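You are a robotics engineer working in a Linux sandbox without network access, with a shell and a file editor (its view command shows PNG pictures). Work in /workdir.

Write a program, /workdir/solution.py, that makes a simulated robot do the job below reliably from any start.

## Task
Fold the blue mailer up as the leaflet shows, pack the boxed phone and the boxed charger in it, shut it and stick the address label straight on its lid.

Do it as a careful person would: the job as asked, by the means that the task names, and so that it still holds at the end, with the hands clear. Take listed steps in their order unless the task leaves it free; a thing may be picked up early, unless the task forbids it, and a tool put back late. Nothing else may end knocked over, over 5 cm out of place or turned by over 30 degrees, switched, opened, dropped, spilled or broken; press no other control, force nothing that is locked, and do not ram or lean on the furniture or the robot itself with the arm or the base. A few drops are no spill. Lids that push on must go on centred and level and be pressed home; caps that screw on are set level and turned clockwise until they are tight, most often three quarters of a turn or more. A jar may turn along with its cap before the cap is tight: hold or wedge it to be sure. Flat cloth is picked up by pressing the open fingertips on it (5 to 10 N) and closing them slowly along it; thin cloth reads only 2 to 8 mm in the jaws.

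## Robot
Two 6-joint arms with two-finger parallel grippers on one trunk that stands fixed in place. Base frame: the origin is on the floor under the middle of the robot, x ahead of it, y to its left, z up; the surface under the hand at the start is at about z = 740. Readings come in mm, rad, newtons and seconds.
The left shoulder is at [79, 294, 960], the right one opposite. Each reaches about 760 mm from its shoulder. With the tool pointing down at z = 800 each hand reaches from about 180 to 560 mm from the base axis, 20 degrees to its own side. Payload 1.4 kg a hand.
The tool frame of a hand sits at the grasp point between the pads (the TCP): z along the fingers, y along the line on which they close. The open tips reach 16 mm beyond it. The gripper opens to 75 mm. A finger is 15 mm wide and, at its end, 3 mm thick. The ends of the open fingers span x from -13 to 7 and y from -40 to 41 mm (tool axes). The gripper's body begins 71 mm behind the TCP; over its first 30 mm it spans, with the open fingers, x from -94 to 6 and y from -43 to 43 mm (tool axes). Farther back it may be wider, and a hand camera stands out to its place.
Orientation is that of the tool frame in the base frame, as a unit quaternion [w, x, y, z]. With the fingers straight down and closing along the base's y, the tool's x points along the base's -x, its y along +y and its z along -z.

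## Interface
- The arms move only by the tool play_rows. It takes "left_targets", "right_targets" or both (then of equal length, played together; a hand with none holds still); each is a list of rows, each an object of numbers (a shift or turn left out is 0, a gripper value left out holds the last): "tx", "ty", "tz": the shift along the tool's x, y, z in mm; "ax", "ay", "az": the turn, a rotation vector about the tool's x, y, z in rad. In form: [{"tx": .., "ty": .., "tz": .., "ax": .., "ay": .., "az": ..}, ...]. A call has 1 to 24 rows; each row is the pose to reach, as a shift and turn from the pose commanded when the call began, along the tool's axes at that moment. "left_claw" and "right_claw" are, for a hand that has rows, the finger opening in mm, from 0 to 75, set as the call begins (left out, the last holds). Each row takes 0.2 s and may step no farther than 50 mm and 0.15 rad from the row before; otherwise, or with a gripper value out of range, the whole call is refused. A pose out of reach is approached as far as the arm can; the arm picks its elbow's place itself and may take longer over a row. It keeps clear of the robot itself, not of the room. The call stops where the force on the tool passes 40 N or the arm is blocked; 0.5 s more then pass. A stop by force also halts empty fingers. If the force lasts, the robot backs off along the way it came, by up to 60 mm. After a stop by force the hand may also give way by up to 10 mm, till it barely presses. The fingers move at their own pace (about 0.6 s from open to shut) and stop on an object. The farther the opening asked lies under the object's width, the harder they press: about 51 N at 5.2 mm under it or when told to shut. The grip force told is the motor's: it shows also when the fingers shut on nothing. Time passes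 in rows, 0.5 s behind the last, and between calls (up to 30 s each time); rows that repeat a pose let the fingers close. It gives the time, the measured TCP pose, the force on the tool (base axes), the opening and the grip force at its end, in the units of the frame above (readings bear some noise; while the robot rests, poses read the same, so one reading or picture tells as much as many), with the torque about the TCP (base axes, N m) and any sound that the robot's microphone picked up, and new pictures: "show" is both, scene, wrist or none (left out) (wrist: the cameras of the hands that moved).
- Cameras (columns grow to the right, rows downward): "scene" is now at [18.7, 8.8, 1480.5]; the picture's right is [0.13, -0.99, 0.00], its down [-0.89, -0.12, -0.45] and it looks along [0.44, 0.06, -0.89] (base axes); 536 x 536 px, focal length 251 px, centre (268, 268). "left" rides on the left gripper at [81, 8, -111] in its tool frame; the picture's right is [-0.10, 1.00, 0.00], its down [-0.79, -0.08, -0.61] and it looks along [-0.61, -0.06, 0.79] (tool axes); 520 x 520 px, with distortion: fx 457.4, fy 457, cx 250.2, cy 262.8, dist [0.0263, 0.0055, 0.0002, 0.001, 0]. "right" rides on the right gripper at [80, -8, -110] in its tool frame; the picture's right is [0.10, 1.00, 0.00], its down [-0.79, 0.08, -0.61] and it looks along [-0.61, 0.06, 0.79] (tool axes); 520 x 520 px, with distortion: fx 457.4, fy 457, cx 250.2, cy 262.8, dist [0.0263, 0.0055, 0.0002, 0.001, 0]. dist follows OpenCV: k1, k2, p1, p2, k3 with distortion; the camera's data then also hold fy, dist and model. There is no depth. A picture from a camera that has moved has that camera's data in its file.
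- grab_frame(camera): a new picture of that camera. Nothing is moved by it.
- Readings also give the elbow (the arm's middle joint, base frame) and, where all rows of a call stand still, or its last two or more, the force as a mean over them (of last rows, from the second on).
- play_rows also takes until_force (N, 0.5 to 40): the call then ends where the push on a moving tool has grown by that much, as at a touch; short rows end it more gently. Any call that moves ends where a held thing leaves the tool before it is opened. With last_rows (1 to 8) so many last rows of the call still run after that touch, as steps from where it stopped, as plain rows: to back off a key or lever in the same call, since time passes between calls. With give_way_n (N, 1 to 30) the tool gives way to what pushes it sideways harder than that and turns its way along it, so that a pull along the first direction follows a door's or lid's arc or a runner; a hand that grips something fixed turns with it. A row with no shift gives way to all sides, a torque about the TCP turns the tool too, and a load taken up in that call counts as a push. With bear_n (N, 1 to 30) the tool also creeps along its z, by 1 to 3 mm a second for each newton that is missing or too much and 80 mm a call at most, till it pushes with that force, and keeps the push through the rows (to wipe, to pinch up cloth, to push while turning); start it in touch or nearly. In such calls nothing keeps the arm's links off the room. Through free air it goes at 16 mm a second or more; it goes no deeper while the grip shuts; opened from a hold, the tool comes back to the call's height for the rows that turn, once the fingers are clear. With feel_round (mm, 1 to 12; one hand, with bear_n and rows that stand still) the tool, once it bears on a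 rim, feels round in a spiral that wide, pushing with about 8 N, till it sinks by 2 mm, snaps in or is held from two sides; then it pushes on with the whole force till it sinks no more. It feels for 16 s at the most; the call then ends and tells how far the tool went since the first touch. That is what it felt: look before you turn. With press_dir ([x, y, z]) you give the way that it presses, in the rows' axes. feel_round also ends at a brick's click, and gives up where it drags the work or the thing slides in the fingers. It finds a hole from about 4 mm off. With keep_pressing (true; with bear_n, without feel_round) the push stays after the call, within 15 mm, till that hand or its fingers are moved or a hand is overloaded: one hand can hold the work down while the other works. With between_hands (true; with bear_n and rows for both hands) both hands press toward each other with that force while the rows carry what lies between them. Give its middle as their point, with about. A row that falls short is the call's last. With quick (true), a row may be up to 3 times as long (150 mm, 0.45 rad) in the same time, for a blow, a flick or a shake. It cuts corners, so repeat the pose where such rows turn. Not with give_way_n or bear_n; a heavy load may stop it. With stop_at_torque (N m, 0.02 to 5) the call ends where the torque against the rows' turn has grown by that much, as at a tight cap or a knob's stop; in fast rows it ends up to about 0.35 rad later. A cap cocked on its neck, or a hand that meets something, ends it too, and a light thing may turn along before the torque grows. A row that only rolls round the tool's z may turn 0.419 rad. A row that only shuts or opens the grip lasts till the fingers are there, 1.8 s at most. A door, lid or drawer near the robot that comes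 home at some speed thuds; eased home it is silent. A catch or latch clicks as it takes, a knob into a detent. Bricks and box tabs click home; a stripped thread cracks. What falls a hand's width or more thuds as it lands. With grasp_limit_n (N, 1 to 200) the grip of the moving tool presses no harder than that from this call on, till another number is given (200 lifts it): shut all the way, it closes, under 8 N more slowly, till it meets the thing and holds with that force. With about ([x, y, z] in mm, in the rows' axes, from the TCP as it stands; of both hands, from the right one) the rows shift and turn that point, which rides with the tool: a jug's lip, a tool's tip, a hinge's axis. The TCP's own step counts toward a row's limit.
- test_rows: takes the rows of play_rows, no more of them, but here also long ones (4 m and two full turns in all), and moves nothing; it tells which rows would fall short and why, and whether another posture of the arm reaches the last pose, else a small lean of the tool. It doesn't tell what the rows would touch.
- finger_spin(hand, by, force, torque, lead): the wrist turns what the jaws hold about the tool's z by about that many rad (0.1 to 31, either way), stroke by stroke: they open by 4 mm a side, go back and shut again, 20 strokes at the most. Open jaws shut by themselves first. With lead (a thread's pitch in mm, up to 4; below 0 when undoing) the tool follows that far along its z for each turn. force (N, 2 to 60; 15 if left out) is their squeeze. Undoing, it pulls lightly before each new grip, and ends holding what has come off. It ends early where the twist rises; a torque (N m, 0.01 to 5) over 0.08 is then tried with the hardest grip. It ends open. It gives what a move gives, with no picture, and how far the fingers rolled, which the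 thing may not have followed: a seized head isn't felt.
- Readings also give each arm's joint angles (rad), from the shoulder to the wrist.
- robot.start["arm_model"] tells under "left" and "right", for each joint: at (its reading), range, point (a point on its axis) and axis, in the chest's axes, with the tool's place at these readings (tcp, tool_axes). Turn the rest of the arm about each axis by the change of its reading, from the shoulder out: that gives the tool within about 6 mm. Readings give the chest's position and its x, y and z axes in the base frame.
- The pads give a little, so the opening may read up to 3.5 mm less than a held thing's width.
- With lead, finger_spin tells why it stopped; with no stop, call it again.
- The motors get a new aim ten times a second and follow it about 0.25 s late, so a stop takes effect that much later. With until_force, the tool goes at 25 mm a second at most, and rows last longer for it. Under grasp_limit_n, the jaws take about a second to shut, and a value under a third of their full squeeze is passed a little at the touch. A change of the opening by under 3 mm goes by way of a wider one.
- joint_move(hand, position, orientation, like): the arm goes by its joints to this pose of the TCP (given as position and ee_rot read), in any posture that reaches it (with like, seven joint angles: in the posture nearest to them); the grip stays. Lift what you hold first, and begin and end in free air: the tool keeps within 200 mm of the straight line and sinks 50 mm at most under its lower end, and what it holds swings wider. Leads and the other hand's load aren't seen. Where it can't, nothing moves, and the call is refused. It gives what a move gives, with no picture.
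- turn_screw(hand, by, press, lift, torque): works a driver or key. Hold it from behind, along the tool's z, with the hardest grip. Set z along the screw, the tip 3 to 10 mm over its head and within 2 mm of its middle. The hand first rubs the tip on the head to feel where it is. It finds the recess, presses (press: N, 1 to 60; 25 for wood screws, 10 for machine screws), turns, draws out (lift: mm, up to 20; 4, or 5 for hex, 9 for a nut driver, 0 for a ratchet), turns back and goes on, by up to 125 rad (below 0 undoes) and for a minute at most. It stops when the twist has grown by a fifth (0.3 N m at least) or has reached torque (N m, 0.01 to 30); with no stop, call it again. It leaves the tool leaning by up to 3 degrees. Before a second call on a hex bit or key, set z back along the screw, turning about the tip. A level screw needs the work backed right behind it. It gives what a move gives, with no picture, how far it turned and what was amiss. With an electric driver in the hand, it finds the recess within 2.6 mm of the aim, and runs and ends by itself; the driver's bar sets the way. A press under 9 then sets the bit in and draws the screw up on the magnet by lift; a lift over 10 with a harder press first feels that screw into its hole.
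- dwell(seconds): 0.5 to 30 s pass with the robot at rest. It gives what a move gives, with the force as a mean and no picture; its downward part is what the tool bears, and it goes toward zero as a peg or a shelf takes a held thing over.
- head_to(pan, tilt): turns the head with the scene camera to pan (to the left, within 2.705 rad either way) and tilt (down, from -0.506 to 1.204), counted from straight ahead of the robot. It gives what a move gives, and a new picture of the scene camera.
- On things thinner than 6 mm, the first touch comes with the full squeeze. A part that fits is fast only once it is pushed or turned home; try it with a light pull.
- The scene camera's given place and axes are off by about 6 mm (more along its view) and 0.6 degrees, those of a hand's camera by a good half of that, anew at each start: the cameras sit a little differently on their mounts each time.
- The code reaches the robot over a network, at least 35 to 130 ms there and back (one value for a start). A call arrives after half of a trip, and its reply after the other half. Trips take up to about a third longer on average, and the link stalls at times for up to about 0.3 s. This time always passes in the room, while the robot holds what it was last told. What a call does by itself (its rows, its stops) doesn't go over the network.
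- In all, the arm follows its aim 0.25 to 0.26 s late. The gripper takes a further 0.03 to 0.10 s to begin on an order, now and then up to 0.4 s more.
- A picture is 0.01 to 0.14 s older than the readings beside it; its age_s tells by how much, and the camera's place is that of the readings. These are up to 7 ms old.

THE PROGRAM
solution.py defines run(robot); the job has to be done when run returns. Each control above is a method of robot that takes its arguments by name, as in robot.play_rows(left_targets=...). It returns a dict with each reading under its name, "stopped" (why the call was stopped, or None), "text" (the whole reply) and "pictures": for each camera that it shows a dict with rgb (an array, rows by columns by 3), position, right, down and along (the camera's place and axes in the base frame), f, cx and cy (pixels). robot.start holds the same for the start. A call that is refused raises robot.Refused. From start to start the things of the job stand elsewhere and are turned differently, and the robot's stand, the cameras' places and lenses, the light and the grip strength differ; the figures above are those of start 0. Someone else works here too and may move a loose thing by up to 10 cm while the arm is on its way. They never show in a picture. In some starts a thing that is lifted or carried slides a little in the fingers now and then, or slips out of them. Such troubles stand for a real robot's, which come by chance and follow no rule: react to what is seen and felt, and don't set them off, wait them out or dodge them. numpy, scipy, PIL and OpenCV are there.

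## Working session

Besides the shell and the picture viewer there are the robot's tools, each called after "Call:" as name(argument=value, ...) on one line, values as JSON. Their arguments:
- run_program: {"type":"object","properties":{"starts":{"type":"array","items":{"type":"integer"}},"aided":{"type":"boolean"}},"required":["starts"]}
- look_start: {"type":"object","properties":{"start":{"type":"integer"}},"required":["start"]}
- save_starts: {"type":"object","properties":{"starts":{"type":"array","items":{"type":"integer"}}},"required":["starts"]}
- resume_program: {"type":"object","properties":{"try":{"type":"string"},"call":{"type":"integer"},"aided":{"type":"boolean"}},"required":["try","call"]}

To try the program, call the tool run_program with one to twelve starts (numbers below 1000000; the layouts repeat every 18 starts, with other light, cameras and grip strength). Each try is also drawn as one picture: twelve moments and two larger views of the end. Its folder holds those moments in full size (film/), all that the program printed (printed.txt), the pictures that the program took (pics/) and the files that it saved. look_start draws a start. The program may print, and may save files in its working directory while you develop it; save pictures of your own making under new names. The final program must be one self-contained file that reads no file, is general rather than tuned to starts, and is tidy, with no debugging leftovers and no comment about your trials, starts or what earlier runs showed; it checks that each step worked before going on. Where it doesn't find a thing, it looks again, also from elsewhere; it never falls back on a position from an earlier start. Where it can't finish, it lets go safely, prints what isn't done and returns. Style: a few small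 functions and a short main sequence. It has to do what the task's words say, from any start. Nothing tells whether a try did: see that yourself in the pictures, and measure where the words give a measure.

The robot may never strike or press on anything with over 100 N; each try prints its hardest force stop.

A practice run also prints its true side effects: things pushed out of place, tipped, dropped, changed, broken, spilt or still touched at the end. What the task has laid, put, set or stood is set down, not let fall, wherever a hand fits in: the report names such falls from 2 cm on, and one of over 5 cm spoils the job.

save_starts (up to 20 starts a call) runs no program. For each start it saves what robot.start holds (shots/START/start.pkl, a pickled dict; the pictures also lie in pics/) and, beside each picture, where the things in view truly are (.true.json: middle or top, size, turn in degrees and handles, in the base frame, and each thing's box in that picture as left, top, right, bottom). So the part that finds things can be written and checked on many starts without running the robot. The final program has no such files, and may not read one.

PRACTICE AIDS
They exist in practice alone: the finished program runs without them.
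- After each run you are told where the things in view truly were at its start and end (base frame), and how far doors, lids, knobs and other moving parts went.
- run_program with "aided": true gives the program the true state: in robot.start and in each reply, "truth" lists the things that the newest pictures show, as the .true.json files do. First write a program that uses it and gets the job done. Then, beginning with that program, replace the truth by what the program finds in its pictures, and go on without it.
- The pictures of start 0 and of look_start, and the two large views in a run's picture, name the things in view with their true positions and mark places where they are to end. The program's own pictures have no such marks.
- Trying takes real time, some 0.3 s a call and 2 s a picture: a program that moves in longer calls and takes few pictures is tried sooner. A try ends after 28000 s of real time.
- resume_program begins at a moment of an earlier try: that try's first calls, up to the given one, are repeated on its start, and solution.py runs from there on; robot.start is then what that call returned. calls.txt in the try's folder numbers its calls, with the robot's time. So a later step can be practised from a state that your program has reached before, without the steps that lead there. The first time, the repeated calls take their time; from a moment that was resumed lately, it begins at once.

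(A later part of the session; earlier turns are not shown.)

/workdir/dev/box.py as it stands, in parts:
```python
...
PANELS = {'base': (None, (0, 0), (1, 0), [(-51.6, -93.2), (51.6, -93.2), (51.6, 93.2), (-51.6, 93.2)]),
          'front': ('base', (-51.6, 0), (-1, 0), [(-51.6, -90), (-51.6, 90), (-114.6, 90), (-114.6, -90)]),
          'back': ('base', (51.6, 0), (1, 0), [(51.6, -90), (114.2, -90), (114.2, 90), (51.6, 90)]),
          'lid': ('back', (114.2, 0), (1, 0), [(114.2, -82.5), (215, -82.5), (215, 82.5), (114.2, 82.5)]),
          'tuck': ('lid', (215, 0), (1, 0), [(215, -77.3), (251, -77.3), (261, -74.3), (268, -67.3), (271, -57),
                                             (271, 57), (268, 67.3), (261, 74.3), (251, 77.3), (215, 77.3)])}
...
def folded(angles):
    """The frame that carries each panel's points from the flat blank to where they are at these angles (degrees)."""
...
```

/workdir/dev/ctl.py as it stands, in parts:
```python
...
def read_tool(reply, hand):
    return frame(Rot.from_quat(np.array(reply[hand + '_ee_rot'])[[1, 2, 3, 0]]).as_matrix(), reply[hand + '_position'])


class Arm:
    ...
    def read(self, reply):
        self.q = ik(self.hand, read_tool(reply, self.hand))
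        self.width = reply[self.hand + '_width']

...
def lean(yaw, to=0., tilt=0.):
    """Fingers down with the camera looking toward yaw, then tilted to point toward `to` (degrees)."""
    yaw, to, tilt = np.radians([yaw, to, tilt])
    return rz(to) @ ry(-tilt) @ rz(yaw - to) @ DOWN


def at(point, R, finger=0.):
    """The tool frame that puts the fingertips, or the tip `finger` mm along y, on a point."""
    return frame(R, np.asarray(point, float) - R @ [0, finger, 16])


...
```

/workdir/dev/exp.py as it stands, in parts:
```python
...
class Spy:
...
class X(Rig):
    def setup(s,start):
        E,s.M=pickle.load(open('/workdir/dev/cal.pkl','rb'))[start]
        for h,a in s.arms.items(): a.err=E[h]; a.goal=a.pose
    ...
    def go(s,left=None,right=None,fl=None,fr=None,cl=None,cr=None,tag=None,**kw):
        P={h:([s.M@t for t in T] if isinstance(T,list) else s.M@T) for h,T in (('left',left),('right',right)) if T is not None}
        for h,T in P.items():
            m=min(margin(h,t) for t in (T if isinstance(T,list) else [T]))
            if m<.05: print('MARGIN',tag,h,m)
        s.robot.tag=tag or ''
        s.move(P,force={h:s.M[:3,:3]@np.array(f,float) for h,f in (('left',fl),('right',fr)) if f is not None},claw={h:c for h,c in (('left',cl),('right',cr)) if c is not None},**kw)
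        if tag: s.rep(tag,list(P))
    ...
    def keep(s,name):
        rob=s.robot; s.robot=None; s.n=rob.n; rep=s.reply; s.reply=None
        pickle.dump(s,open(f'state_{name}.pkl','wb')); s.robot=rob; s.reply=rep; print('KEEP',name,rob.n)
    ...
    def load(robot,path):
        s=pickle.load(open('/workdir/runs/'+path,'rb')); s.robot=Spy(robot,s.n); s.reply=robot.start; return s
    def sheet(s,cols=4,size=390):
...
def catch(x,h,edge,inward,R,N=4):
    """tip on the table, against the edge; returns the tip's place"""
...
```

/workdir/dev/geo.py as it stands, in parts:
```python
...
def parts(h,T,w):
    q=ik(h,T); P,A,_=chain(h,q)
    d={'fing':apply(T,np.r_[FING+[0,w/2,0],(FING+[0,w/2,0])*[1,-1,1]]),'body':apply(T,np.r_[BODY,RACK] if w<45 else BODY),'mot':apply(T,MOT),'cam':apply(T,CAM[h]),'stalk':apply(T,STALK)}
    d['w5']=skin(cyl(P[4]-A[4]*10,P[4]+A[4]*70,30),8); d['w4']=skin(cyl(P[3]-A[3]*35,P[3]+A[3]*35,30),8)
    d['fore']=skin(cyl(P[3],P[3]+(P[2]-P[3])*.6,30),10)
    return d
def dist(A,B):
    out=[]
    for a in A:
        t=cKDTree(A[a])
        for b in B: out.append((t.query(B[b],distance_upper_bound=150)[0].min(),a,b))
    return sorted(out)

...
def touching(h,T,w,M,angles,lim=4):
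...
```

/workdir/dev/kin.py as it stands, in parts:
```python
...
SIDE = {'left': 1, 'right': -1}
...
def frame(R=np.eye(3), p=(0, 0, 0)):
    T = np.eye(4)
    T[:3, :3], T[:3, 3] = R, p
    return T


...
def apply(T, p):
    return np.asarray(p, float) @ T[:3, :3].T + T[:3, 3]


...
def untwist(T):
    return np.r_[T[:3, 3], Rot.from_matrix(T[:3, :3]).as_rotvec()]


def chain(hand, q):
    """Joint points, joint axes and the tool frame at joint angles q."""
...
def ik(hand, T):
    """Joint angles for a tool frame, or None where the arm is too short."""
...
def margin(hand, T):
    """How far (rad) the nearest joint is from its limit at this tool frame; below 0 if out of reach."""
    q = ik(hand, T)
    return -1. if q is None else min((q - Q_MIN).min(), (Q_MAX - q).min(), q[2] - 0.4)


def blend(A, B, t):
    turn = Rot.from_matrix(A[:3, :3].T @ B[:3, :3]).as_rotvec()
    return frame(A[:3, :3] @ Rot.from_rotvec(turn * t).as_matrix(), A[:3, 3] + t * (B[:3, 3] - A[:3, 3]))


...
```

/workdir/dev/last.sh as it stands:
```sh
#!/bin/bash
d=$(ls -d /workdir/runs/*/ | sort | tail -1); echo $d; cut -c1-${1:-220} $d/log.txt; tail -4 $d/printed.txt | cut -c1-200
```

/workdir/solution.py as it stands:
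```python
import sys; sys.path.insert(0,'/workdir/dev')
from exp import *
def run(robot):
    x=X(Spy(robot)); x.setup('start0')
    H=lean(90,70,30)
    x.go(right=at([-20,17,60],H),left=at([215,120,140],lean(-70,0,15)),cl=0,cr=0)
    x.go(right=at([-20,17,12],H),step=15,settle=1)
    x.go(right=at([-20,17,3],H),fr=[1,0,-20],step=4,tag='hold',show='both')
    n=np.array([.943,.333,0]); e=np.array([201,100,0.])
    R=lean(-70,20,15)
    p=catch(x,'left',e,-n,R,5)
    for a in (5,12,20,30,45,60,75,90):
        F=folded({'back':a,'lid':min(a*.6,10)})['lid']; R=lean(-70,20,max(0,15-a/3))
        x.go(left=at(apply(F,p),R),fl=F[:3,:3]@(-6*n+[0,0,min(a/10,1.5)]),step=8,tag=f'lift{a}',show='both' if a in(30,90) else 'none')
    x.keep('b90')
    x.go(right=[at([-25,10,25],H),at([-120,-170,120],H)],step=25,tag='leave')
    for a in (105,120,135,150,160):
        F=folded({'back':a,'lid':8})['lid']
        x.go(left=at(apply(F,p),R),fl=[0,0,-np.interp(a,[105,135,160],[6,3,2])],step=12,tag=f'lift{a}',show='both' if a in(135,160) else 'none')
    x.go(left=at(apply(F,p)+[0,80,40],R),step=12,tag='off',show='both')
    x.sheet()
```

```bash
cd /workdir && python dev/clr.py 2>&1 | cut -c1-220 | head -40; sed -n 1,40p runs/007_start0/solution.py; python -c "
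import pickle
D=pickle.load(open('/workdir/runs/007_start0/probe.pkl','rb')); print(len(D)); print(D[0]['text']); print(D[5]['text'])
st=pickle.load(open('/workdir/shots/0/start.pkl','rb')); print(st['arm_model']['left'])"
```

```text
[('7.0', '0.0'), ('5.0', '0.0'), ('8.0', '0.0'), ('9.0', '0.0'), ('8.0', '0.0'), ('12.0', '0.0'), ('6.0', '0.0'), ('5.0', '0.0'), ('12.0', '0.0'), ('10.0', '0.0'), ('4.0', '0.0'), ('13.0', '0.0'), ('7.0', '0.0'), ('12.0'
[[ 73.7  73.7 105.  121.2]
 [123.3 120.2 109.7  94.1]
 [129.  106.1  98.2  75.9]
 [140.  103.9  84.1  23.2]]
[[126.7 123.1 126.1 129.8]
 [132.1 123.4 117.5 114.1]
 [141.7 117.3 104.1  94.3]
 [143.9 114.2  95.1  38.5]]
-166 [122.1 125.7 130.1 131.8 137.3 138.8 140.5 142.3 144.4 145.5 146.7 150.7 154.4 158.7 168.9 210.2] [120.8 124.7 130.2 133.3 135.1 140.1 140.7 142.8]
-131 [100.  109.3 113.8 117.1 119.6 122.9 124.5 125.8 129.2 131.3 132.3 136.4 141.4 144.6 147.1 182.2] [ 98.2 101.1 101.9 109.4 114.8 116.8 117.  119.3]
-110 [ 87.5  96.3 100.9 107.3 109.5 111.9 115.2 119.8 122.  124.5 127.3 129.4 132.2 139.1 145.4 174.1] [ 81.2  85.4  88.4  97.  101.7 103.3 103.9 104.1]
-90 [ 74.7  83.2  91.5  95.4  98.6 102.1 108.1 113.  115.3 117.6 120.3 125.1 128.  135.6 142.  171.8] [62.8 73.8 75.8 85.4 87.5 88.5 90.  90.3]
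-70 [ 61.2  70.4  79.7  84.4  86.5  94.7  99.8 107.1 109.2 111.3 114.3 122.3 125.5 131.4 138.3 169.6] [45.5 62.9 63.5 73.2 73.5 73.5 73.9 76.5]
-50 [ 49.2  58.6  66.   74.1  76.1  87.   89.9  98.3 102.4 105.7 111.6 119.1 123.1 126.8 137.3 167.3] [28.9 51.7 53.2 56.3 58.  58.1 58.2 59.7]
0 [177.9 158.8 148.6 184.5 160.  139.5 196.8 167.9 139.5] [-177.8   13.8 -148. ] [-117.1  -35.3   37.9]
0 [134.9 125.6 125.6 134.5 118.7 118.1 136.9 118.7 118.1] [-130.9  -45.9  -84.8] [-129.3   22.5  -42.7]
0 [140.8 142.  150.1 140.6 140.2 141.1 141.5 140.2 141.1] [-168.2   61.8  -66.5] [ -20.4  137.1 -102.4]
0 [144.2 150.8 159.1 144.2 146.1 148.4 145.7 146.1 148.4] [-131.4  120.3  -65.6] [  -1.8  139.8 -120.5]
0 [135.7 145.7 158.8 138.7 142.  147.3 141.7 142.  147.3] [-153.1  -97.5  -54.7] [-103.9  131.2 -125.9]
0 [142.4 144.6 153.4 142.  141.4 140.4 142.3 141.4 132.3] [-168.5   59.3  -59.1] [  94.3   15.  -105.8]
0 [145.6 135.4 127.9 140.6 122.7 101.8 140.6 122.7  55.1] [-134.3   23.2  -68.2] [ 18.9  60.  -47.8]
0 [147.5 155.1 168.3 147.4 148.  153.9 147.4 148.  146.5] [-149.3   99.2  -38. ] [  93.    51.2 -129.1]
0 [141.9 123.  114.  150.9 125.2 106.3 166.3 136.2 106.3] [-138.3  -33.8 -153.1] [-83.3  49.   16.9]
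0 [123.4 115.9 115.9 120.7 104.1 101.9 121.1 104.1  80.1] [-69.2 -76.6 -75.5] [-63.2 -74.  -58.2]
0 [138.9 136.  136.2 138.8 131.5 131.5 142.6 131.5 131.5] [-164.2  -27.6  -88.6] [-94.4 110.3 -63.4]
0 [125.9 120.1 120.1 123.8 109.2 108.3 124.4 109.2 107.8] [-124.1  -36.6  -74.2] [-79.2  77.  -59.2]
0 [148.2 167.3 165.8 145.5 144.9 137.9 145.5 136.5  82.8] [-114.    55.5  -14.5] [ 29.   88.  -80.9]
0 [142.2 139.2 139.2 158.8 140.4 132.4 162.6 139.7  99.1] [   9.2 -104.2  -97.5] [-107.5  -69.3  -15.4]
0 [140.2 140.2 140.8 139.7 129.2 129.2 136.9 116.6  73.3] [ 53.9 -55.8 -67.6] [-97.7 -99.7 -71.6]
0 [139.9 141.5 143.2 142.6 132.1 132.1 140.6 120.8  76.2] [ 46.7 -70.  -66. ] [ -80.8 -108.9  -68.2]
75 [170.4 170.4 173.5 147.1 144.7 145.  134.2 116.  108.3] [-86.5 -43.4  10.9] [-153.3  -24.6 -109.1]
75 [145.1 136.5 136.5 153.8 135.7 128.4 159.1 136.2 114.7] [ -68.8 -110.9 -106. ] [-108.2  -65.6  -16. ]
75 [136.8 134.7 135.1 120.4 111.  111.  120.2 104.2  91.4] [-88.  -42.4 -33.8] [-124.2    4.3  -87.2]
75 [130.8 119.2 119.2 125.2 104.9 103.3 125.2 104.2  67.9] [-65.1 -68.5 -71.5] [-99.  -32.9 -50.8]
75 [140.8 121.8 120.6 135.9 110.1 101.5 135.9 110.1  67.8] [-83.  -63.5 -85.2] [-96.7  -6.9 -33.8]
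75 [165.  144.2 120.7 169.4 144.6 104.2 181.  151.6  56.1] [  46.5  -76.1 -141.8] [-44.7  67.1  26.2]
75 [137.7 130.8 130.8 144.1 131.2 131.2 158.5 138.8 107. ] [  79.9    8.3 -136.9] [-104.8 -102.9  -25. ]
75 [129.6 138.4 150.7 130.  131.4 135.5 128.6 121.   85.4] [  19.7 -107.1  -42.5] [   7.7  116.7 -119.5]
75 [180.4 181.8 188.9 177.2 176.6 177.7 166.8 152.  142.6] [120.9 -31.8 -46.1] [-179.5 -105.  -106.5]
import sys; sys.path.insert(0,'/workdir/dev')
from raw import *; from ctl import lean, at
import time
def run(robot):
    b=Raw(robot); rng=np.random.default_rng(0); out=[]
    b.go('park',left=frame(DOWN,[280,330,1000]),right=frame(DOWN,[280,-330,1000]))
    t0=time.time()
    for cfg,(yaw,to,tilt,claw) in enumerate([(-90,0,0,0),(0,-90,30,0),(-60,-60,40,75),(40,0,0,75)]):
        L=at([380,50,880],lean(yaw,to,tilt))
        b.go('l',left=L,left_claw=claw,right=frame(DOWN,[280,-330,1000]),right_claw=claw,hold=2)
        n=0
        while n<45:
            R=lean(rng.uniform(-60,130),rng.uniform(0,180),rng.uniform(0,45))
            a=rng.uniform(-2.7,-0.5); d=np.array([np.cos(a),np.sin(a),0]); z=rng.uniform(-50,70)
            P=[at(np.array([380,50,880+z])+d*s,R) for s in np.linspace(260,30,24)]
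            if min(margin('right',T) for T in P)<.1: continue
            r=robot.test_rows(right_targets=[row(b.cmd['right'],T) for T in P]); n+=1
            out.append(dict(L=b.cmd['left'],Lm=tool(b.r,'left'),claw=claw,P=P,text=r['text']))
            if n<3 and cfg==0: print(r)
    print(time.time()-t0)
    pickle.dump(out,open('probe.pkl','wb'))
180
right hand would fall short: row 12, 13, 14, 15, 16, 17, 18, 19, 20, 21, 22, 23, 24 (row 12: the arm would meet the other arm; short by 7.0 mm and 0.0 rad; no clear posture reaches the last pose from here)
right hand would fall short: row 20, 21, 22, 23, 24 (row 20: the arm would meet the other arm; short by 8.0 mm and 0.0 rad; no clear posture reaches the last pose from here; it does with the tool turned by [0.087, -0.244, -0.052] rad about the base axes)
{'at': [0.32446, 0.29461, 0.0, 1.57813, 1.26205, 1.57917, 0.32411], 'range': [[-2.58309, 3.01942], [-1.53589, 2.05949], [0.0, 0.0], [0.03491, 3.05433], [-1.53589, 1.53589], [0.03491, 3.10669], [-2.05949, 2.05949]], 'point': [[60.0, 300.0, -40.9], [78.9, 293.6, 0.0], [78.9, 293.6, 0.0], [151.6, 269.2, 252.6], [390.2, 188.9, 237.1], [428.2, 176.2, 163.4], [391.0, 189.0, 127.8]], 'axis': [[0.0, 0.0, -1.0], [0.3188, 0.9478, 0.0], [0.0, 0.0, 0.0], [0.3188, 0.9478, 0.0], [0.3188, 0.9478, 0.0], [0.9478, -0.3188, 0.0069], [-0.0092, -0.0057, 0.9999]], 'slides': [False, False, False, False, False, False, False], 'tcp': [348.2, 189.7, -3.6], 'tool_axes': [[-1.0, 0.0004, -0.0092], [0.0004, 1.0, 0.0057], [0.0092, 0.0057, -0.9999]]}
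```

```bash
cd /workdir && cat > solution.py <<'EOF'
import sys; sys.path.insert(0,'/workdir/dev')
from exp import *
import time
def row(A,T): return dict(zip(('tx','ty','tz','ax','ay','az'),map(float,untwist(inv(A)@T))))
def run(robot):
    rng=np.random.default_rng(1); out=[]; A={h:read_tool(robot.start,h) for h in SIDE}; t0=time.time()
    while len(out)<1100 and time.time()-t0<480:
        c=np.array([rng.uniform(330,450),rng.uniform(-20,200),850]); P={}
        pole=len(out)%6==0
        a=rng.uniform(.3,2.8); d=np.array([np.cos(a),np.sin(a),0]); z=rng.uniform(-60,60)
        for h,s in SIDE.items():
            for _ in range(30):
                R=lean(rng.uniform(-150,150),-s*rng.uniform(-30,150),rng.uniform(0,45))
                if pole: P[h]=[at([u,c[1]*.5-40,800+z],lean(0,0,0) if 0 else R) for u in np.linspace(350,130,24)] if s==(1 if len(out)%12 else -1) else [frame(DOWN,[330,430*s,1000])]*24
                else: P[h]=[at(c+s*(d*u+[0,0,z/2]),R) for u in np.linspace(150,5,24)]
                if min(margin(h,T) for T in P[h][::23])>.08: break
            else: P=None; break
        if P is None: continue
        try: r=robot.test_rows(**{h+'_targets':[row(A[h],T) for T in P[h]] for h in P})
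        except robot.Refused as e: print(e); continue
        out.append(dict(P=P,text=r['text']))
    pickle.dump(out,open('probe.pkl','wb')); print(len(out),time.time()-t0)
    for o in out[:12]: print(o['text'])
EOF
```

```text
(no output)
```

Call:
run_program(starts=[0])

```text
start 0: the program ran to its end; ended at 109 s after 1100 calls; force stops 0; side effects: none; picture: runs/018_start0/film.png
truly, at the start (base frame, mm): blue mailer middle [376.0, 36.0, 741.0], turned -86.0 degrees; boxed phone middle [547.0, -158.0, 749.0], turned 46.0 degrees; blue mailer inside top [380.0, 37.0, 743.0], turned -86.0 degrees; boxed charger middle [366.0, -279.0, 750.0], turned 77.0 degrees; address label middle [414.0, 384.0, 815.0], turned -90.0 degrees; blue mailer left wall top middle [363.0, 196.0, 741.0], turned to -0.0 degrees (shut 90.0, open 0.0); blue mailer left outer wall middle [366.0, 161.0, 741.0], turned to -0.0 degrees (shut 90.0, open 0.0); blue mailer left inner wall middle [360.0, 229.0, 741.0], turned to -0.0 degrees (shut 90.0, open 0.0); blue mailer left front ear middle [286.0, 142.0, 741.0], turned to -0.0 degrees (shut 90.0, open 0.0); blue mailer left back ear middle [448.0, 155.0, 741.0], turned to 0.0 degrees (shut 90.0, open 0.0); blue mailer front wall middle [293.0, 30.0, 741.0], turned to 0.0 degrees (shut 90.0, open 0.0); blue mailer right front ear middle [303.0, -82.0, 741.0], turned to -0.0 degrees (shut 90.0, open 0.0); blue mailer back wall middle [459.0, 43.0, 741.0], turned to -0.0 degrees (shut 90.0, open 0.0); blue mailer left lid wing middle [531.0, 154.0, 741.0], turned to 0.0 degrees (shut 90.0, open 0.0); label feeder middle [457.0, 384.0, 777.0], turned -90.0 degrees; blue mailer right inner wall middle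 [391.0, -157.0, 741.0], turned to -0.0 degrees (shut 90.0, open 0.0)
truly, at the end (base frame, mm): blue mailer middle [376.0, 36.0, 741.0], turned -86.0 degrees; boxed phone middle [547.0, -158.0, 749.0], turned 46.0 degrees; blue mailer inside top [380.0, 37.0, 743.0], turned -86.0 degrees; boxed charger middle [366.0, -279.0, 750.0], turned 77.0 degrees; address label middle [414.0, 384.0, 815.0], turned -90.0 degrees; blue mailer left wall top middle [363.0, 196.0, 741.0], turned to -0.0 degrees (shut 90.0, open 0.0); blue mailer left outer wall middle [366.0, 161.0, 741.0], turned to -0.0 degrees (shut 90.0, open 0.0); blue mailer left inner wall middle [360.0, 229.0, 741.0], turned to -0.0 degrees (shut 90.0, open 0.0); blue mailer left front ear middle [286.0, 142.0, 741.0], turned to -0.0 degrees (shut 90.0, open 0.0); blue mailer left back ear middle [448.0, 155.0, 741.0], turned to 0.0 degrees (shut 90.0, open 0.0); blue mailer front wall middle [293.0, 30.0, 741.0], turned to 0.0 degrees (shut 90.0, open 0.0); blue mailer right front ear middle [303.0, -82.0, 741.0], turned to -0.0 degrees (shut 90.0, open 0.0); blue mailer back wall middle [459.0, 43.0, 741.0], turned to -0.0 degrees (shut 90.0, open 0.0); blue mailer left lid wing middle [531.0, 154.0, 741.0], turned to 0.0 degrees (shut 90.0, open 0.0); label feeder middle [457.0, 384.0, 777.0], turned -90.0 degrees; blue mailer right inner wall middle [391.0, -157.0, 741.0], turned to -0.0 degrees (shut 90.0, open 0.0)
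truly, parts that move: blue mailer left wall top turns from 90 (shut) to 0 (open) degrees: -0 at the start, -0 to -0 on the way, -0 at the end; blue mailer left outer wall turns from 90 (shut) to 0 (open) degrees: -0 at the start, -0 to -0 on the way, -0 at the end; blue mailer left inner wall turns from 90 (shut) to 0 (open) degrees: -0 at the start, -0 to -0 on the way, -0 at the end; blue mailer left front ear turns from 90 (shut) to 0 (open) degrees: -0 at the start, -0 to -0 on the way, -0 at the end; blue mailer left back ear turns from 90 (shut) to 0 (open) degrees: 0 at the start, 0 to 0 on the way, 0 at the end; blue mailer front wall turns from 90 (shut) to 0 (open) degrees: 0 at the start, 0 to 0 on the way, 0 at the end; blue mailer right front ear turns from 90 (shut) to 0 (open) degrees: -0 at the start, -0 to -0 on the way, -0 at the end; blue mailer back wall turns from 90 (shut) to 0 (open) degrees: -0 at the start, -0 to -0 on the way, -0 at the end
```

```bash
cd /workdir && dev/last.sh | sed 's/[0-9]\+, //g' | cut -c1-300
```

```text
/workdir/runs/018_start0/
1100 348.51565527915955
right hand would fall short: row 24 (row 19: the arm would meet the robot's body; short by 11.0 mm and 0.0 rad; no clear posture reaches the last pose from here)
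every row is in reach
every row is in reach
every row is in reach
every row is in reach
right hand would fall short: row 14 (row 13: the arm would meet the other arm; short by 7.0 mm and 0.0 rad; no clear posture reaches the last pose from here; it does with the tool turned by [0.-0.0.07] rad 
left hand would fall short: row 24 (row 13: the arm would meet the robot's body; short by 7.0 mm and 0.0 rad; no clear posture reaches the last pose from here)
every row is in reach
every row is in reach
every row is in reach
every row is in reach
every row is in reach
```

```bash
cd /workdir && cat > dev/clr2.py <<'EOF'
import sys; sys.path.insert(0,'/workdir/dev')
from ctl import *
import pickle,re,collections
from scipy.optimize import least_squares
np.set_printoptions(precision=1,suppress=True,linewidth=200)
D=pickle.load(open('/workdir/runs/018_start0/probe.pkl','rb')); C=collections.Counter()
S=[]
for d in D:
    m=re.findall(r'(\w+) hand would fall short: row [\d, ]+ \(row (\d+): (.*?); short by ([\d.]+) mm and ([\d.]+)',d['text'])
    C[tuple((a,c[-12:],b=='1') for a,b,c,_,_ in m)]+=1
    S.append((d['P'],m))
if __name__=='__main__':
    for k,v in C.most_common(): print(v,k)
    w=lambda T:apply(T,[-44,0,-166])
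    for hyp in ('same','last'):
        for h in SIDE:
            o='left' if h=='right' else 'right'
            v=[np.linalg.norm(w(P[h][int(k)-1])-w(P[o][int(k)-1 if hyp=='same' else -1])) for P,m in S for a,k,c,_,_ in m if a==h and 'other' in c and k!='1']
            if v: print(hyp,h,len(v),np.percentile(v,[0,10,30,50,70,90,100]))
EOF
python dev/clr2.py
```

```text
640 ()
154 (('left', 'he other arm', False),)
94 (('right', "robot's body", False),)
92 (('left', "robot's body", False),)
51 (('left', 'he other arm', False), ('right', 'he other arm', False))
41 (('right', 'he other arm', False),)
14 (('left', "robot's body", True),)
11 (('right', "robot's body", True),)
1 (('left', 'he other arm', False), ('right', "robot's body", True))
1 (('left', "robot's body", True), ('right', 'he other arm', False))
1 (('left', 'he other arm', True), ('right', 'he other arm', True))
same left 206 [ 88.4 120.7 128.8 136.  147.5 165.  246.4]
same right 93 [ 96.9 119.3 127.4 134.5 146.2 168.1 300.7]
last left 206 [ 32.1  71.3  94.4 109.6 122.8 149.4 209.3]
last right 93 [ 29.1  78.7  94.8 109.2 122.8 152.7 226. ]
```

```bash
cd /workdir && cat > dev/clr3.py <<'EOF'
from clr2 import *
def links(h,T):
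    q=ik(h,T); P,A,_=chain(h,q); s=SIDE[h]
    R0=rz(-s*q[0]); R1=R0@ry(q[1]); R2=R0@ry(q[1]+q[2]-np.pi/2); R3=R0@ry(q[1]+q[2]+q[3]-np.pi/2); R4=R3@rz(s*(q[4]-np.pi/2))
    return np.array([frame(R2,P[2]),frame(R3,P[3]),frame(R4,P[4]),T])
B,Fr,PB,PF=[],[],[],[]
for P,m in S:
    if any(k=='1' for _,k,*_ in m): continue
    pole=np.allclose(P['left'][0],P['left'][-1]) or np.allclose(P['right'][0],P['right'][-1])
    if not m:
        for k in (11,17,23): Fr.append([links(h,P[h][k]) for h in SIDE])
        continue
    a,k,c,sh,_=min(m,key=lambda t:int(t[1])); k=int(k)-1
    if 'other' in c:
        B.append([[links(h,P[h][j]) for h in SIDE] for j in (k-1,k)])
    else: PB.append(links(a,blend(P[a][k],P[a][k-1],.6)))
for d in pickle.load(open('/workdir/runs/007_start0/probe.pkl','rb')):
    m=re.search(r'\(row (\d+): (.*?); short by ([\d.]+) mm and ([\d.]+)',d['text'])
    if not m: Fr.append([links('left',d['Lm']),links('right',d['P'][-1])])
    elif 'other' in m[2] and m[1]!='1': k=int(m[1])-1; B.append([[links('left',d['Lm']),links('right',d['P'][j])] for j in (k-1,k)])
B,Fr,PB=np.array(B),np.array(Fr),np.array(PB)
L=np.array([0,0,0,0,1,1,2,2,3,3,3])
x0=np.array([[60,0,60,40],[120,0,60,40],[180,0,60,40],[245,0,60,45],[20,0,0,45],[74,0,40,45],[0,0,0,50],[40,0,-44,55],[-44,0,-130,55],[-44,0,-90,50],[-44,0,-50,30]],float)
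def pts(F,x): return np.einsum('...kij,kj->...ki',F[...,L,:3,:],np.c_[x[:,:3],np.ones(len(x))])
def gapf(F,x):
    p=pts(F,x); d=np.linalg.norm(p[...,0,:,None,:]-p[...,1,None,:,:],axis=-1)-x[:,3][:,None]-x[:,3]
    return d.min((-1,-2))
def res(v):
    x=v.reshape(-1,4); g=gapf(B,x)
    return np.r_[g.mean(1),np.minimum(gapf(Fr,x),0),(x-x0).ravel()*.1]
best=None; rng=np.random.default_rng(0)
for t in range(4):
    r=least_squares(res,(x0+rng.normal(0,8*(t>0),x0.shape)).ravel(),loss='soft_l1',f_scale=4,max_nfev=40)
    if best is None or r.cost<best.cost: best=r
x=best.x.reshape(-1,4); print(np.c_[L,x]); print(len(B),np.percentile(gapf(B,x).mean(1),[0,2,10,50,90,98,100]),np.sort(gapf(Fr,x))[:12])
p=pts(PB,x); d=np.hypot(p[...,0],p[...,1])-x[:,3]; print('pole',np.percentile(d.min(1),[0,5,20,50,80,95,100]),collections.Counter(d.argmin(1)))
pickle.dump((L,x),open('/workdir/dev/spheres.pkl','wb'))
EOF
cd dev && python clr3.py
```

```text
[[   0.   188.4   59.8   61.8   10.1]
 [   0.   186.9   23.9  -18.4   11.5]
 [   0.   275.9   29.4   33.6    9.3]
 [   0.   239.5  -10.8   48.3    7.9]
 [   1.    97.7   42.3  -26.4   10.6]
 [   1.    78.   -69.4   96.5   16.7]
 [   2.    24.4   -4.6   20.3   11.1]
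 [   2.    98.   -83.3   34.4   13.3]
 [   3.    81.4  -28.1 -127.1   10.3]
 [   3.    -6.4   13.5    2.9    5.9]
 [   3.   -78.1   -7.8  -34.9   10.4]]
339 [-25.1 -15.4  -6.6   5.1  21.3  41.4  84.9] [-21.2 -20.3 -19.6 -18.6 -18.5 -17.7 -17.3 -16.9 -16.9 -15.  -14.9 -14.7]
pole [ 15.5  77.  108.  144.2 177.  196.1 219.6] Counter({np.int64(8): 91, np.int64(0): 49, np.int64(7): 24, np.int64(3): 8, np.int64(9): 6, np.int64(1): 5, np.int64(5): 2, np.int64(10): 1})
```

```bash
cd /workdir/dev && python - <<'EOF'
import re
s=open('clr3.py').read()
s=s[:s.index("L=np.array([0,0,0,0")]
s+='''
L=np.array([0,0,0,0,1,1,2,2,3,3,3])
x0=np.array([[60,0,60,20],[120,0,60,20],[180,0,60,20],[245,0,60,25],[20,0,0,25],[74,0,40,25],[0,0,0,40],[40,0,-44,40],[-44,0,-130,40],[-44,0,-90,30],[-44,0,-50,10]],float)
def pts(F,x): return np.einsum('...kij,kj->...ki',F[...,L,:3,:],np.c_[x[:,:3],np.ones(len(x))])
def gapf(F,x):
    p=pts(F,x); d=np.linalg.norm(p[...,0,:,None,:]-p[...,1,None,:,:],axis=-1)-x[:,3][:,None]-x[:,3]
    return d.min((-1,-2))
print(np.percentile(gapf(B,x0).mean(1),[0,2,10,50,90,98,100]),np.percentile(gapf(Fr,x0),[0,1,2,5,10]))
F=B[0,0,0]; print(pts(F,x0)[[3,4,5,6,7,8]], F[:,:3,3], apply(F[3],[-44,0,-166.3]), apply(F[0],[245,0,60]))
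'''
open('t.py','w').write(s)
EOF
python t.py
```

```text
[-36.9 -20.1  15.1  37.7  58.1 118.1 142.5] [-73.5 -62.  -56.7 -49.  -34.5]
[[ 359.1  210.9 1106. ]
 [ 361.   210.4 1086.1]
 [ 404.1  197.5 1036.2]
 [ 366.   208.9 1032.3]
 [ 326.3  215.7  988.6]
 [ 368.1  203.7  996.5]] [[ 141.5  275.7 1215.9]
 [ 359.1  210.9 1106. ]
 [ 366.   208.9 1032.3]
 [ 346.   217.2  861.7]] [ 366.   208.9 1032.3] [ 359.1  210.9 1106. ]
```

```bash
cd /workdir/dev && cat >> t.py <<'EOF'
w=lambda F:np.linalg.norm(F[...,0,2,:3,3]-F[...,1,2,:3,3],axis=-1)
print(np.percentile(w(Fr),[0,1,2,5,10,20]))
g=gapf(Fr,x0); i=np.argsort(g)[:10]
for k in i:
    p=pts(Fr[k],x0); d=np.linalg.norm(p[0,:,None]-p[1,None],axis=-1); print(g[k].round(),np.unravel_index(d.argmin(),d.shape),w(Fr[k]).round(),Fr[k,0,3,:3,3],Fr[k,1,3,:3,3])
g=gapf(B,x0).mean(1)
for k in np.argsort(g)[[0,1,2,3,4,5,6,7,8,-8,-7,-6,-5,-4,-3,-2,-1]]:
    p=pts(B[k,1],x0); d=np.linalg.norm(p[0,:,None]-p[1,None],axis=-1); print(g[k].round(),np.unravel_index(d.argmin(),d.shape),w(B[k,1]).round(),B[k,1,0,3,:3,3],B[k,1,1,3,:3,3])
EOF
python t.py | tail -28 | sed 's/np.int64//g'
```

```text
[  6.5  35.4  45.2  61.1  78.6 108.8]
-73.0 ((4), (4)) 7.0 [322.5  24.4 863.4] [390.  -25.  868.4]
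-73.0 ((6), (6)) 7.0 [345.   74.8 864.2] [350.2  66.7 867.7]
-72.0 ((7), (6)) 54.0 [392.6  44.6 883.7] [388.7  38.9 847.2]
-70.0 ((7), (8)) 55.0 [433.5 162.7 865.1] [431.1 147.1 860. ]
-69.0 ((7), (8)) 23.0 [351.3 199.6 869.8] [359.5 187.2 860.7]
-68.0 ((7), (6)) 63.0 [340.2  87.2 856. ] [416.6  56.7 869.8]
-68.0 ((9), (9)) 28.0 [375.9  58.3 867.9] [351.2 -19.5 862.5]
-67.0 ((7), (6)) 59.0 [374.   96.3 884.5] [375.1  85.5 846.7]
-67.0 ((6), (7)) 68.0 [365.1 116.1 838.8] [354.  110.8 890.5]
-67.0 ((6), (6)) 13.0 [426.2 132.2 866.6] [419.6 120.7 862.3]
-37.0 ((7), (5)) 88.0 [448.4  57.7 893. ] [399.8  40.6 834.3]
-29.0 ((7), (5)) 91.0 [456.1  85.7 882.8] [396.2  59.2 847.3]
-26.0 ((7), (9)) 103.0 [387.7 187.5 862.8] [365.6 165.3 864.9]
-26.0 ((7), (9)) 119.0 [447.6 101.6 847.6] [429.2  77.6 881.5]
-25.0 ((7), (9)) 112.0 [377.8 207.2 858.7] [350.4 184.6 869.7]
-24.0 ((9), (7)) 109.0 [330.6  36.5 884.2] [378.8 -37.9 845.5]
-21.0 ((10), (10)) 97.0 [332.6 126.7 865.9] [318.1 104.9 862.6]
-20.0 ((7), (9)) 121.0 [418.7  93.5 861.4] [375.2  84.6 866.3]
-14.0 ((7), (10)) 136.0 [383.7 135.6 843. ] [344.5  67.8 885.9]
117.0 ((6), (5)) 214.0 [517.6  63.7 877.7] [347.  -61.7 854. ]
120.0 ((7), (5)) 231.0 [377.7  49.9 897.8] [180.2 -80.9 874. ]
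125.0 ((7), (5)) 243.0 [400.9 105.3 888.3] [297.2 -68.3 842.8]
125.0 ((7), (5)) 235.0 [377.7  49.9 897.8] [271.7 -48.2 850.6]
132.0 ((7), (5)) 247.0 [378.4 234.3 892.2] [431.6  43.5 835.1]
141.0 ((0), (3)) 301.0 [475.7 160.7 837.6] [315.3 111.  892.9]
142.0 ((10), (10)) 242.0 [389.9 135.8 868.2] [480.9  43.6 860.6]
143.0 ((8), (5)) 244.0 [470.8 109.  887.4] [324.2 -43.6 842.4]
```

```bash
cd /workdir/dev && cat > t2.py <<'EOF'
s=open('t.py').read(); exec(s[:s.index("L=np.array([0,0,0,0")])
import geo
out=collections.defaultdict(list)
for b in B:
    A,C=[geo.parts(h,blend(b[0,i,3],b[1,i,3],.5),0) for i,h in enumerate(SIDE)]
    for d in (A,C): d.pop('fing')
    r=geo.dist(A,C)[0]; out[tuple(sorted(r[1:]))].append(round(min(r[0],999)))
for k in sorted(out): print(k,len(out[k]),np.percentile(out[k],[0,25,50,75,100]))
EOF
python t2.py
```

```text
('body', 'body') 187 [ 0.   0.   1.   8.5 51. ]
('body', 'cam') 33 [ 0.  0.  1. 27. 74.]
('body', 'mot') 36 [ 0.   4.5 15.5 22.2 42. ]
('body', 'stalk') 10 [ 0.   0.   0.   0.8 14. ]
('body', 'w4') 2 [12.  14.8 17.5 20.2 23. ]
('body', 'w5') 22 [ 0.   2.2  7.5 17.8 43. ]
('cam', 'cam') 2 [0.  0.2 0.5 0.8 1. ]
('cam', 'mot') 24 [ 0.   0.   0.   2.2 60. ]
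('cam', 'stalk') 2 [4.  4.8 5.5 6.2 7. ]
('cam', 'w4') 4 [ 1.   1.8  6.5 14.5 25. ]
('cam', 'w5') 8 [ 0.   0.   1.   2.5 15. ]
('fore', 'w4') 1 [56. 56. 56. 56. 56.]
('mot', 'stalk') 1 [0. 0. 0. 0. 0.]
('mot', 'w5') 1 [24. 24. 24. 24. 24.]
('stalk', 'stalk') 2 [1. 1. 1. 1. 1.]
('w4', 'w5') 3 [19.  25.  31.  31.5 32. ]
('w5', 'w5') 1 [17. 17. 17. 17. 17.]
```

```bash
cd /workdir/dev && rm -f t.py t2.py clr3.py spheres.pkl
cat > plan.py <<'EOF'
import sys; sys.path.insert(0,'/workdir/dev')
from ctl import *; from box import *; import geo
np.set_printoptions(precision=1,suppress=True,linewidth=220)
PLACES=[(376,36),(360,-15),(420,10),(400,130),(400,240)]
def chk(tag,left=None,right=None,A={},wl=0,wr=0,places=PLACES):
    H={h:(T,w) for h,T,w in (('left',left,wl),('right',right,wr)) if T is not None}; o=f'{tag:9s}'
    for h,(T,w) in H.items():
        Ms=[frame(p=[*p,740]) for p in places]
        o+=f' {h[0]}m '+' '.join(f'{margin(h,M@T):.2f}' for M in Ms)
        o+=f" pole{min(np.hypot(*apply(M@T,[-44,0,-166])[:2]) for M in Ms):.0f}"
    for p in places:
        M=frame(p=[*p,740])
        if all(ik(h,M@T) is not None for h,(T,w) in H.items()):
            if len(H)==2:
                d=geo.dist(*[geo.parts(h,M@T,w) for h,(T,w) in H.items()]); o+=' | '+' '.join(f'{b}~{c}:{a:.0f}' for a,b,c in d[:2] if a<80)
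            o+=' | '+' '.join(t for h,(T,w) in H.items() for t in geo.touching(h,M@T,w,M,A,6)); break
    print(o)
EOF
python - <<'EOF'
from plan import *
for H in (lean(-45,45,35),lean(-20,60,40),lean(90,60,40)):
  print()
  for a,ln in ((0,lean(-70,20,15)),(0,lean(-70,0,25)),(60,lean(-70,20,0)),(90,lean(-70,-90,10)),(115,lean(-70,-90,10)),(115,lean(-20,-90,20))):
    A={'back':a,'lid':10*(a>0)}; p=apply(folded(A)['lid'],[195,100,-2] if a else [204,100,0])
    chk(f'b{a}',at(p,ln),at([-30,17,3],H),A)
EOF
```

```text
b0        lm 0.25 -0.06 -1.00 0.42 0.62 pole535 rm 0.48 0.55 0.59 0.39 0.28 pole305 |  | 
b0        lm 0.85 0.76 0.29 0.92 0.84 pole503 rm 0.48 0.55 0.59 0.39 0.28 pole305 |  | 
b60       lm 0.13 0.06 -1.00 0.18 0.24 pole491 rm 0.48 0.55 0.59 0.39 0.28 pole305 |  | l.fing~lid:0 l.fing~tuck:0 l.fing~wing+:2
b90       lm 0.44 0.44 0.30 0.41 0.37 pole423 rm 0.48 0.55 0.59 0.39 0.28 pole305 |  | 
b115      lm 0.61 0.62 0.53 0.58 0.53 pole365 rm 0.48 0.55 0.59 0.39 0.28 pole305 |  | r.fing~lid:0 r.body~lid:0 r.body~wing-:0 r.mot~lid:0 r.mot~tuck:0 r.mot~wing-:3
b115      lm 0.69 0.74 0.61 0.57 0.43 pole405 rm 0.48 0.55 0.59 0.39 0.28 pole305 |  | r.fing~lid:0 r.body~lid:0 r.body~wing-:0 r.mot~lid:0 r.mot~tuck:0 r.mot~wing-:3

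b0        lm 0.25 -0.06 -1.00 0.42 0.62 pole535 rm 0.87 0.67 0.97 0.82 0.71 pole333 |  | 
b0        lm 0.85 0.76 0.29 0.92 0.84 pole503 rm 0.87 0.67 0.97 0.82 0.71 pole333 |  | 
b60       lm 0.13 0.06 -1.00 0.18 0.24 pole491 rm 0.87 0.67 0.97 0.82 0.71 pole333 |  | l.fing~lid:0 l.fing~tuck:0 l.fing~wing+:2
b90       lm 0.44 0.44 0.30 0.41 0.37 pole423 rm 0.87 0.67 0.97 0.82 0.71 pole333 |  | r.body~lid:4
b115      lm 0.61 0.62 0.53 0.58 0.53 pole365 rm 0.87 0.67 0.97 0.82 0.71 pole333 |  | r.fing~back:2 r.fing~lid:0 r.fing~wing-:0 r.body~back:3 r.body~lid:0 r.body~back ear-:4 r.body~wing-:0 r.mot~lid:0 r.mot~tuck:0 r.mot~wing-:0
b115      lm 0.69 0.74 0.61 0.57 0.43 pole405 rm 0.87 0.67 0.97 0.82 0.71 pole333 |  | r.fing~back:2 r.fing~lid:0 r.fing~wing-:0 r.body~back:3 r.body~lid:0 r.body~back ear-:4 r.body~wing-:0 r.mot~lid:0 r.mot~tuck:0 r.mot~wing-:0

b0        lm 0.25 -0.06 -1.00 0.42 0.62 pole535 rm 0.90 0.67 0.95 1.20 0.56 pole274 |  | 
b0        lm 0.85 0.76 0.29 0.92 0.84 pole503 rm 0.90 0.67 0.95 1.20 0.56 pole274 |  | 
b60       lm 0.13 0.06 -1.00 0.18 0.24 pole491 rm 0.90 0.67 0.95 1.20 0.56 pole274 |  | l.fing~lid:0 l.fing~tuck:0 l.fing~wing+:2
b90       lm 0.44 0.44 0.30 0.41 0.37 pole423 rm 0.90 0.67 0.95 1.20 0.56 pole274 |  | 
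b115      lm 0.61 0.62 0.53 0.58 0.53 pole365 rm 0.90 0.67 0.95 1.20 0.56 pole274 | fing~body:43 fing~fing:51 | r.body~lid:0 r.body~tuck:0 r.mot~tuck:2
b115      lm 0.69 0.74 0.61 0.57 0.43 pole405 rm 0.90 0.67 0.95 1.20 0.56 pole274 | fing~body:56 fing~fing:57 | r.body~lid:0 r.body~tuck:0 r.mot~tuck:2
```

```bash
cd /workdir/dev && python - <<'EOF'
import plan
from plan import *
P=[(376,36),(350,0),(350,130),(350,240)]
def W(a): return rx(np.radians(-20))@lean(20,20,np.interp(a,[0,50],[20,0]))
for H in (lean(90,20,42),lean(60,30,45)):
  print()
  for a in (0,30,60,90,120,135,170):
    A={'back':a,'lid':10*(0<a<160)}; p=apply(folded(A)['lid'],[195,100,-5] if a else [207,100,0])
    chk(f'b{a}',at(p,W(a)),at([-42,14,3],H) if a<140 else None,A,places=P)
EOF
```

```text
b0        lm 0.71 0.85 0.99 0.89 pole560 rm 1.03 0.83 0.97 -1.00 pole191 |  | 
b30       lm 0.47 0.61 0.59 0.44 pole565 rm 1.03 0.83 0.97 -1.00 pole191 |  | l.fing~wing+:5
b60       lm 0.34 0.44 0.37 0.21 pole538 rm 1.03 0.83 0.97 -1.00 pole191 |  | 
b90       lm 0.52 0.59 0.49 0.34 pole470 rm 1.03 0.83 0.97 -1.00 pole191 |  | 
b120      lm 0.74 0.80 0.67 0.52 pole405 rm 1.03 0.83 0.97 -1.00 pole191 | fing~body:43 fing~fing:56 | 
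b135      lm 0.87 0.89 0.79 0.63 pole380 rm 1.03 0.83 0.97 -1.00 pole191 | fing~body:21 fing~fing:25 | r.fing~tuck:5 r.body~lid:0 r.body~tuck:0 r.mot~tuck:0
b170      lm 0.73 0.66 0.59 0.75 pole350 | 

b0        lm 0.71 0.85 0.99 0.89 pole560 rm 0.89 0.69 1.06 0.60 pole210 |  | r.fing~front:5
b30       lm 0.47 0.61 0.59 0.44 pole565 rm 0.89 0.69 1.06 0.60 pole210 |  | l.fing~wing+:5 r.fing~front:5
b60       lm 0.34 0.44 0.37 0.21 pole538 rm 0.89 0.69 1.06 0.60 pole210 |  | r.fing~front:5
b90       lm 0.52 0.59 0.49 0.34 pole470 rm 0.89 0.69 1.06 0.60 pole210 |  | r.fing~front:5
b120      lm 0.74 0.80 0.67 0.52 pole405 rm 0.89 0.69 1.06 0.60 pole210 | fing~fing:55 fing~body:57 | r.fing~front:5 r.body~lid:0 r.body~tuck:0
b135      lm 0.87 0.89 0.79 0.63 pole380 rm 0.89 0.69 1.06 0.60 pole210 | fing~fing:37 fing~body:42 | r.fing~front:5 r.fing~lid:0 r.fing~tuck:0 r.body~lid:0 r.body~tuck:0 r.mot~tuck:0
b170      lm 0.73 0.66 0.59 0.75 pole350 | 
```

```bash
cd /workdir && cat > solution.py <<'EOF'
import sys; sys.path.insert(0,'/workdir/dev')
from exp import *
def W(a): return rx(np.radians(-20))@lean(20,20,np.interp(a,[0,50],[20,0]))
def run(robot):
    x=X(Spy(robot)); x.setup('start0')
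    H=lean(90,20,42)
    x.go(right=at([-40,14,60],H),left=at([215,120,100],W(0)),cl=0,cr=0)
    x.go(right=at([-40,14,12],H),step=15,settle=1)
    x.go(right=at([-40,14,3],H),fr=[3,1,-18],step=4,tag='hold',show='both')
    n=np.array([.943,.333,0]); e=np.array([201,100,0.])
    p=catch(x,'left',e+3*n,-n,W(0),5)
    for a in (10,20,27):
        F=folded({'back':a,'lid':min(a*.7,12)})['lid']
        x.go(left=at(apply(F,p+[0,0,min(a/5,2)]),W(a/3)),fl=F[:3,:3]@(-6*n+[0,0,min(a/10,1.5)]),step=8,tag=f'lift{a}')
    x.go(left=[at(apply(F,p+12*n),W(9)),at(p+14*n+[0,0,40],W(9))],step=12,tag='drop')
    x.go(left=at(p+10*n+[0,0,2],W(12)),step=12,tag='down',show='both')
    x.go(left=at(p+[0,0,2],W(12)),fl=-3*n,step=5,tag='in')
    for a in (20,35,50,65,80,95,110,120):
        F=folded({'back':a,'lid':min(a*.5,10)})['lid']
        x.go(left=at(apply(F,p+[0,0,2]+np.interp(a,[20,50,95],[0,8,14])*-n+[0,0,-np.interp(a,[20,50,95],[10,8,4])]),W(a)),fl=F[:3,:3]@(-np.interp(a,[20,50,80],[4,3,0])*n+[0,0,1.5]),step=12,tag=f'lift{a}',show='both' if a in(50,110) else 'none')
    x.keep('b120')
    x.go(right=[at([-45,10,15],H),at([-90,-200,40],lean(90,45,30))],step=25,tag='leave')
    for a in (135,150,165):
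        F=folded({'back':a,'lid':5})['lid']
        x.go(left=at(apply(F,p-14*n+[0,0,-1]),W(a)),fl=[0,0,-2],step=12,tag=f'lift{a}',show='both' if a in(135,160) else 'none')
    q=apply(F,p-14*n); q[2]=10
    x.go(left=at(q,W(a)),fl=[0,0,-15],step=12,tag='press',show='both')
    x.go(left=[at(q+[0,0,15],W(a)),at(q+[0,70,30],W(a)),at(q+[0,80,100],W(a))],step=12,tag='off',show='both')
    x.keep('back')
    x.sheet()
EOF
```

```text
(no output)
```

Call:
run_program(starts=[0], aided=true)

```text
start 0: the program ran to its end; ended at 64 s after 29 calls; force stops 0; side effects: none; picture: runs/019_start0/film.png
truly, at the start (base frame, mm): blue mailer middle [376.0, 36.0, 741.0], turned -86.0 degrees; boxed phone middle [547.0, -158.0, 749.0], turned 46.0 degrees; blue mailer inside top [380.0, 37.0, 743.0], turned -86.0 degrees; boxed charger middle [366.0, -279.0, 750.0], turned 77.0 degrees; address label middle [414.0, 384.0, 815.0], turned -90.0 degrees; blue mailer left wall top middle [363.0, 196.0, 741.0], turned to -0.0 degrees (shut 90.0, open 0.0); blue mailer left outer wall middle [366.0, 161.0, 741.0], turned to -0.0 degrees (shut 90.0, open 0.0); blue mailer left inner wall middle [360.0, 229.0, 741.0], turned to -0.0 degrees (shut 90.0, open 0.0); blue mailer left front ear middle [286.0, 142.0, 741.0], turned to -0.0 degrees (shut 90.0, open 0.0); blue mailer left back ear middle [448.0, 155.0, 741.0], turned to 0.0 degrees (shut 90.0, open 0.0); blue mailer front wall middle [293.0, 30.0, 741.0], turned to 0.0 degrees (shut 90.0, open 0.0); blue mailer right front ear middle [303.0, -82.0, 741.0], turned to -0.0 degrees (shut 90.0, open 0.0); blue mailer back wall middle [459.0, 43.0, 741.0], turned to -0.0 degrees (shut 90.0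, open 0.0); blue mailer left lid wing middle [531.0, 154.0, 741.0], turned to 0.0 degrees (shut 90.0, open 0.0); label feeder middle [457.0, 384.0, 777.0], turned -90.0 degrees; blue mailer right inner wall middle [391.0, -157.0, 741.0], turned to -0.0 degrees (shut 90.0, open 0.0)
truly, at the end (base frame, mm): blue mailer middle [376.0, 35.0, 742.0], turned -85.0 degrees; boxed phone middle [547.0, -158.0, 749.0], turned 46.0 degrees; blue mailer inside top [380.0, 35.0, 743.0], turned -85.0 degrees; address label middle [414.0, 384.0, 815.0], turned -90.0 degrees; blue mailer right front ear middle [305.0, -84.0, 742.0], turned to 0.8 degrees (shut 90.0, open 0.0); blue mailer right inner wall middle [393.0, -158.0, 742.0], turned to 0.0 degrees (shut 90.0, open 0.0); blue mailer right wall top middle [390.0, -125.0, 742.0], turned to 0.0 degrees (shut 90.0, open 0.0); blue mailer right outer wall middle [387.0, -90.0, 742.0], turned to -0.0 degrees (shut 90.0, open 0.0); blue mailer left front ear middle [286.0, 140.0, 742.0], turned to -0.0 degrees (shut 90.0, open 0.0); blue mailer left inner wall middle [360.0, 228.0, 742.0], turned to -0.0 degrees (shut 90.0, open 0.0); blue mailer left wall top middle [363.0, 194.0, 742.0], turned to -0.0 degrees (shut 90.0, open 0.0); blue mailer left outer wall middle [366.0, 159.0, 742.0], turned to 0.1 degrees (shut 90.0, open 0.0); blue mailer right back ear middle [467.0, -71.0, 742.0], turned to -0.0 degrees (shut 90.0, open 0.0); blue mailer front wall middle [294.0, 28.0, 742.0], turned to -0.0 degrees (shut 90.0, open 0.0); blue mailer left back ear middle [448.0, 154.0, 742.0], turned to 0.0 degrees (shut 90.0, open 0.0); label feeder middle [457.0, 384.0, 777.0], turned -90.0 degrees
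truly, parts that move: blue mailer left wall top turns from 90 (shut) to 0 (open) degrees: -0 at the start, -0 to -0 on the way, -0 at the end; blue mailer left outer wall turns from 90 (shut) to 0 (open) degrees: -0 at the start, -0 to 0.1 on the way, 0.1 at the end; blue mailer left inner wall turns from 90 (shut) to 0 (open) degrees: -0 at the start, -0 to -0 on the way, -0 at the end; blue mailer left front ear turns from 90 (shut) to 0 (open) degrees: -0 at the start, -0.2 to -0 on the way, -0 at the end; blue mailer left back ear turns from 90 (shut) to 0 (open) degrees: 0 at the start, 0 to 0 on the way, 0 at the end; blue mailer front wall turns from 90 (shut) to 0 (open) degrees: 0 at the start, -0.1 to 0.6 on the way, -0 at the end; blue mailer right front ear turns from 90 (shut) to 0 (open) degrees: -0 at the start, -0 to 0.8 on the way, 0.8 at the end; blue mailer back wall turns from 90 (shut) to 0 (open) degrees: -0 at the start, -0 to 9.2 on the way, 0.1 at the end
```

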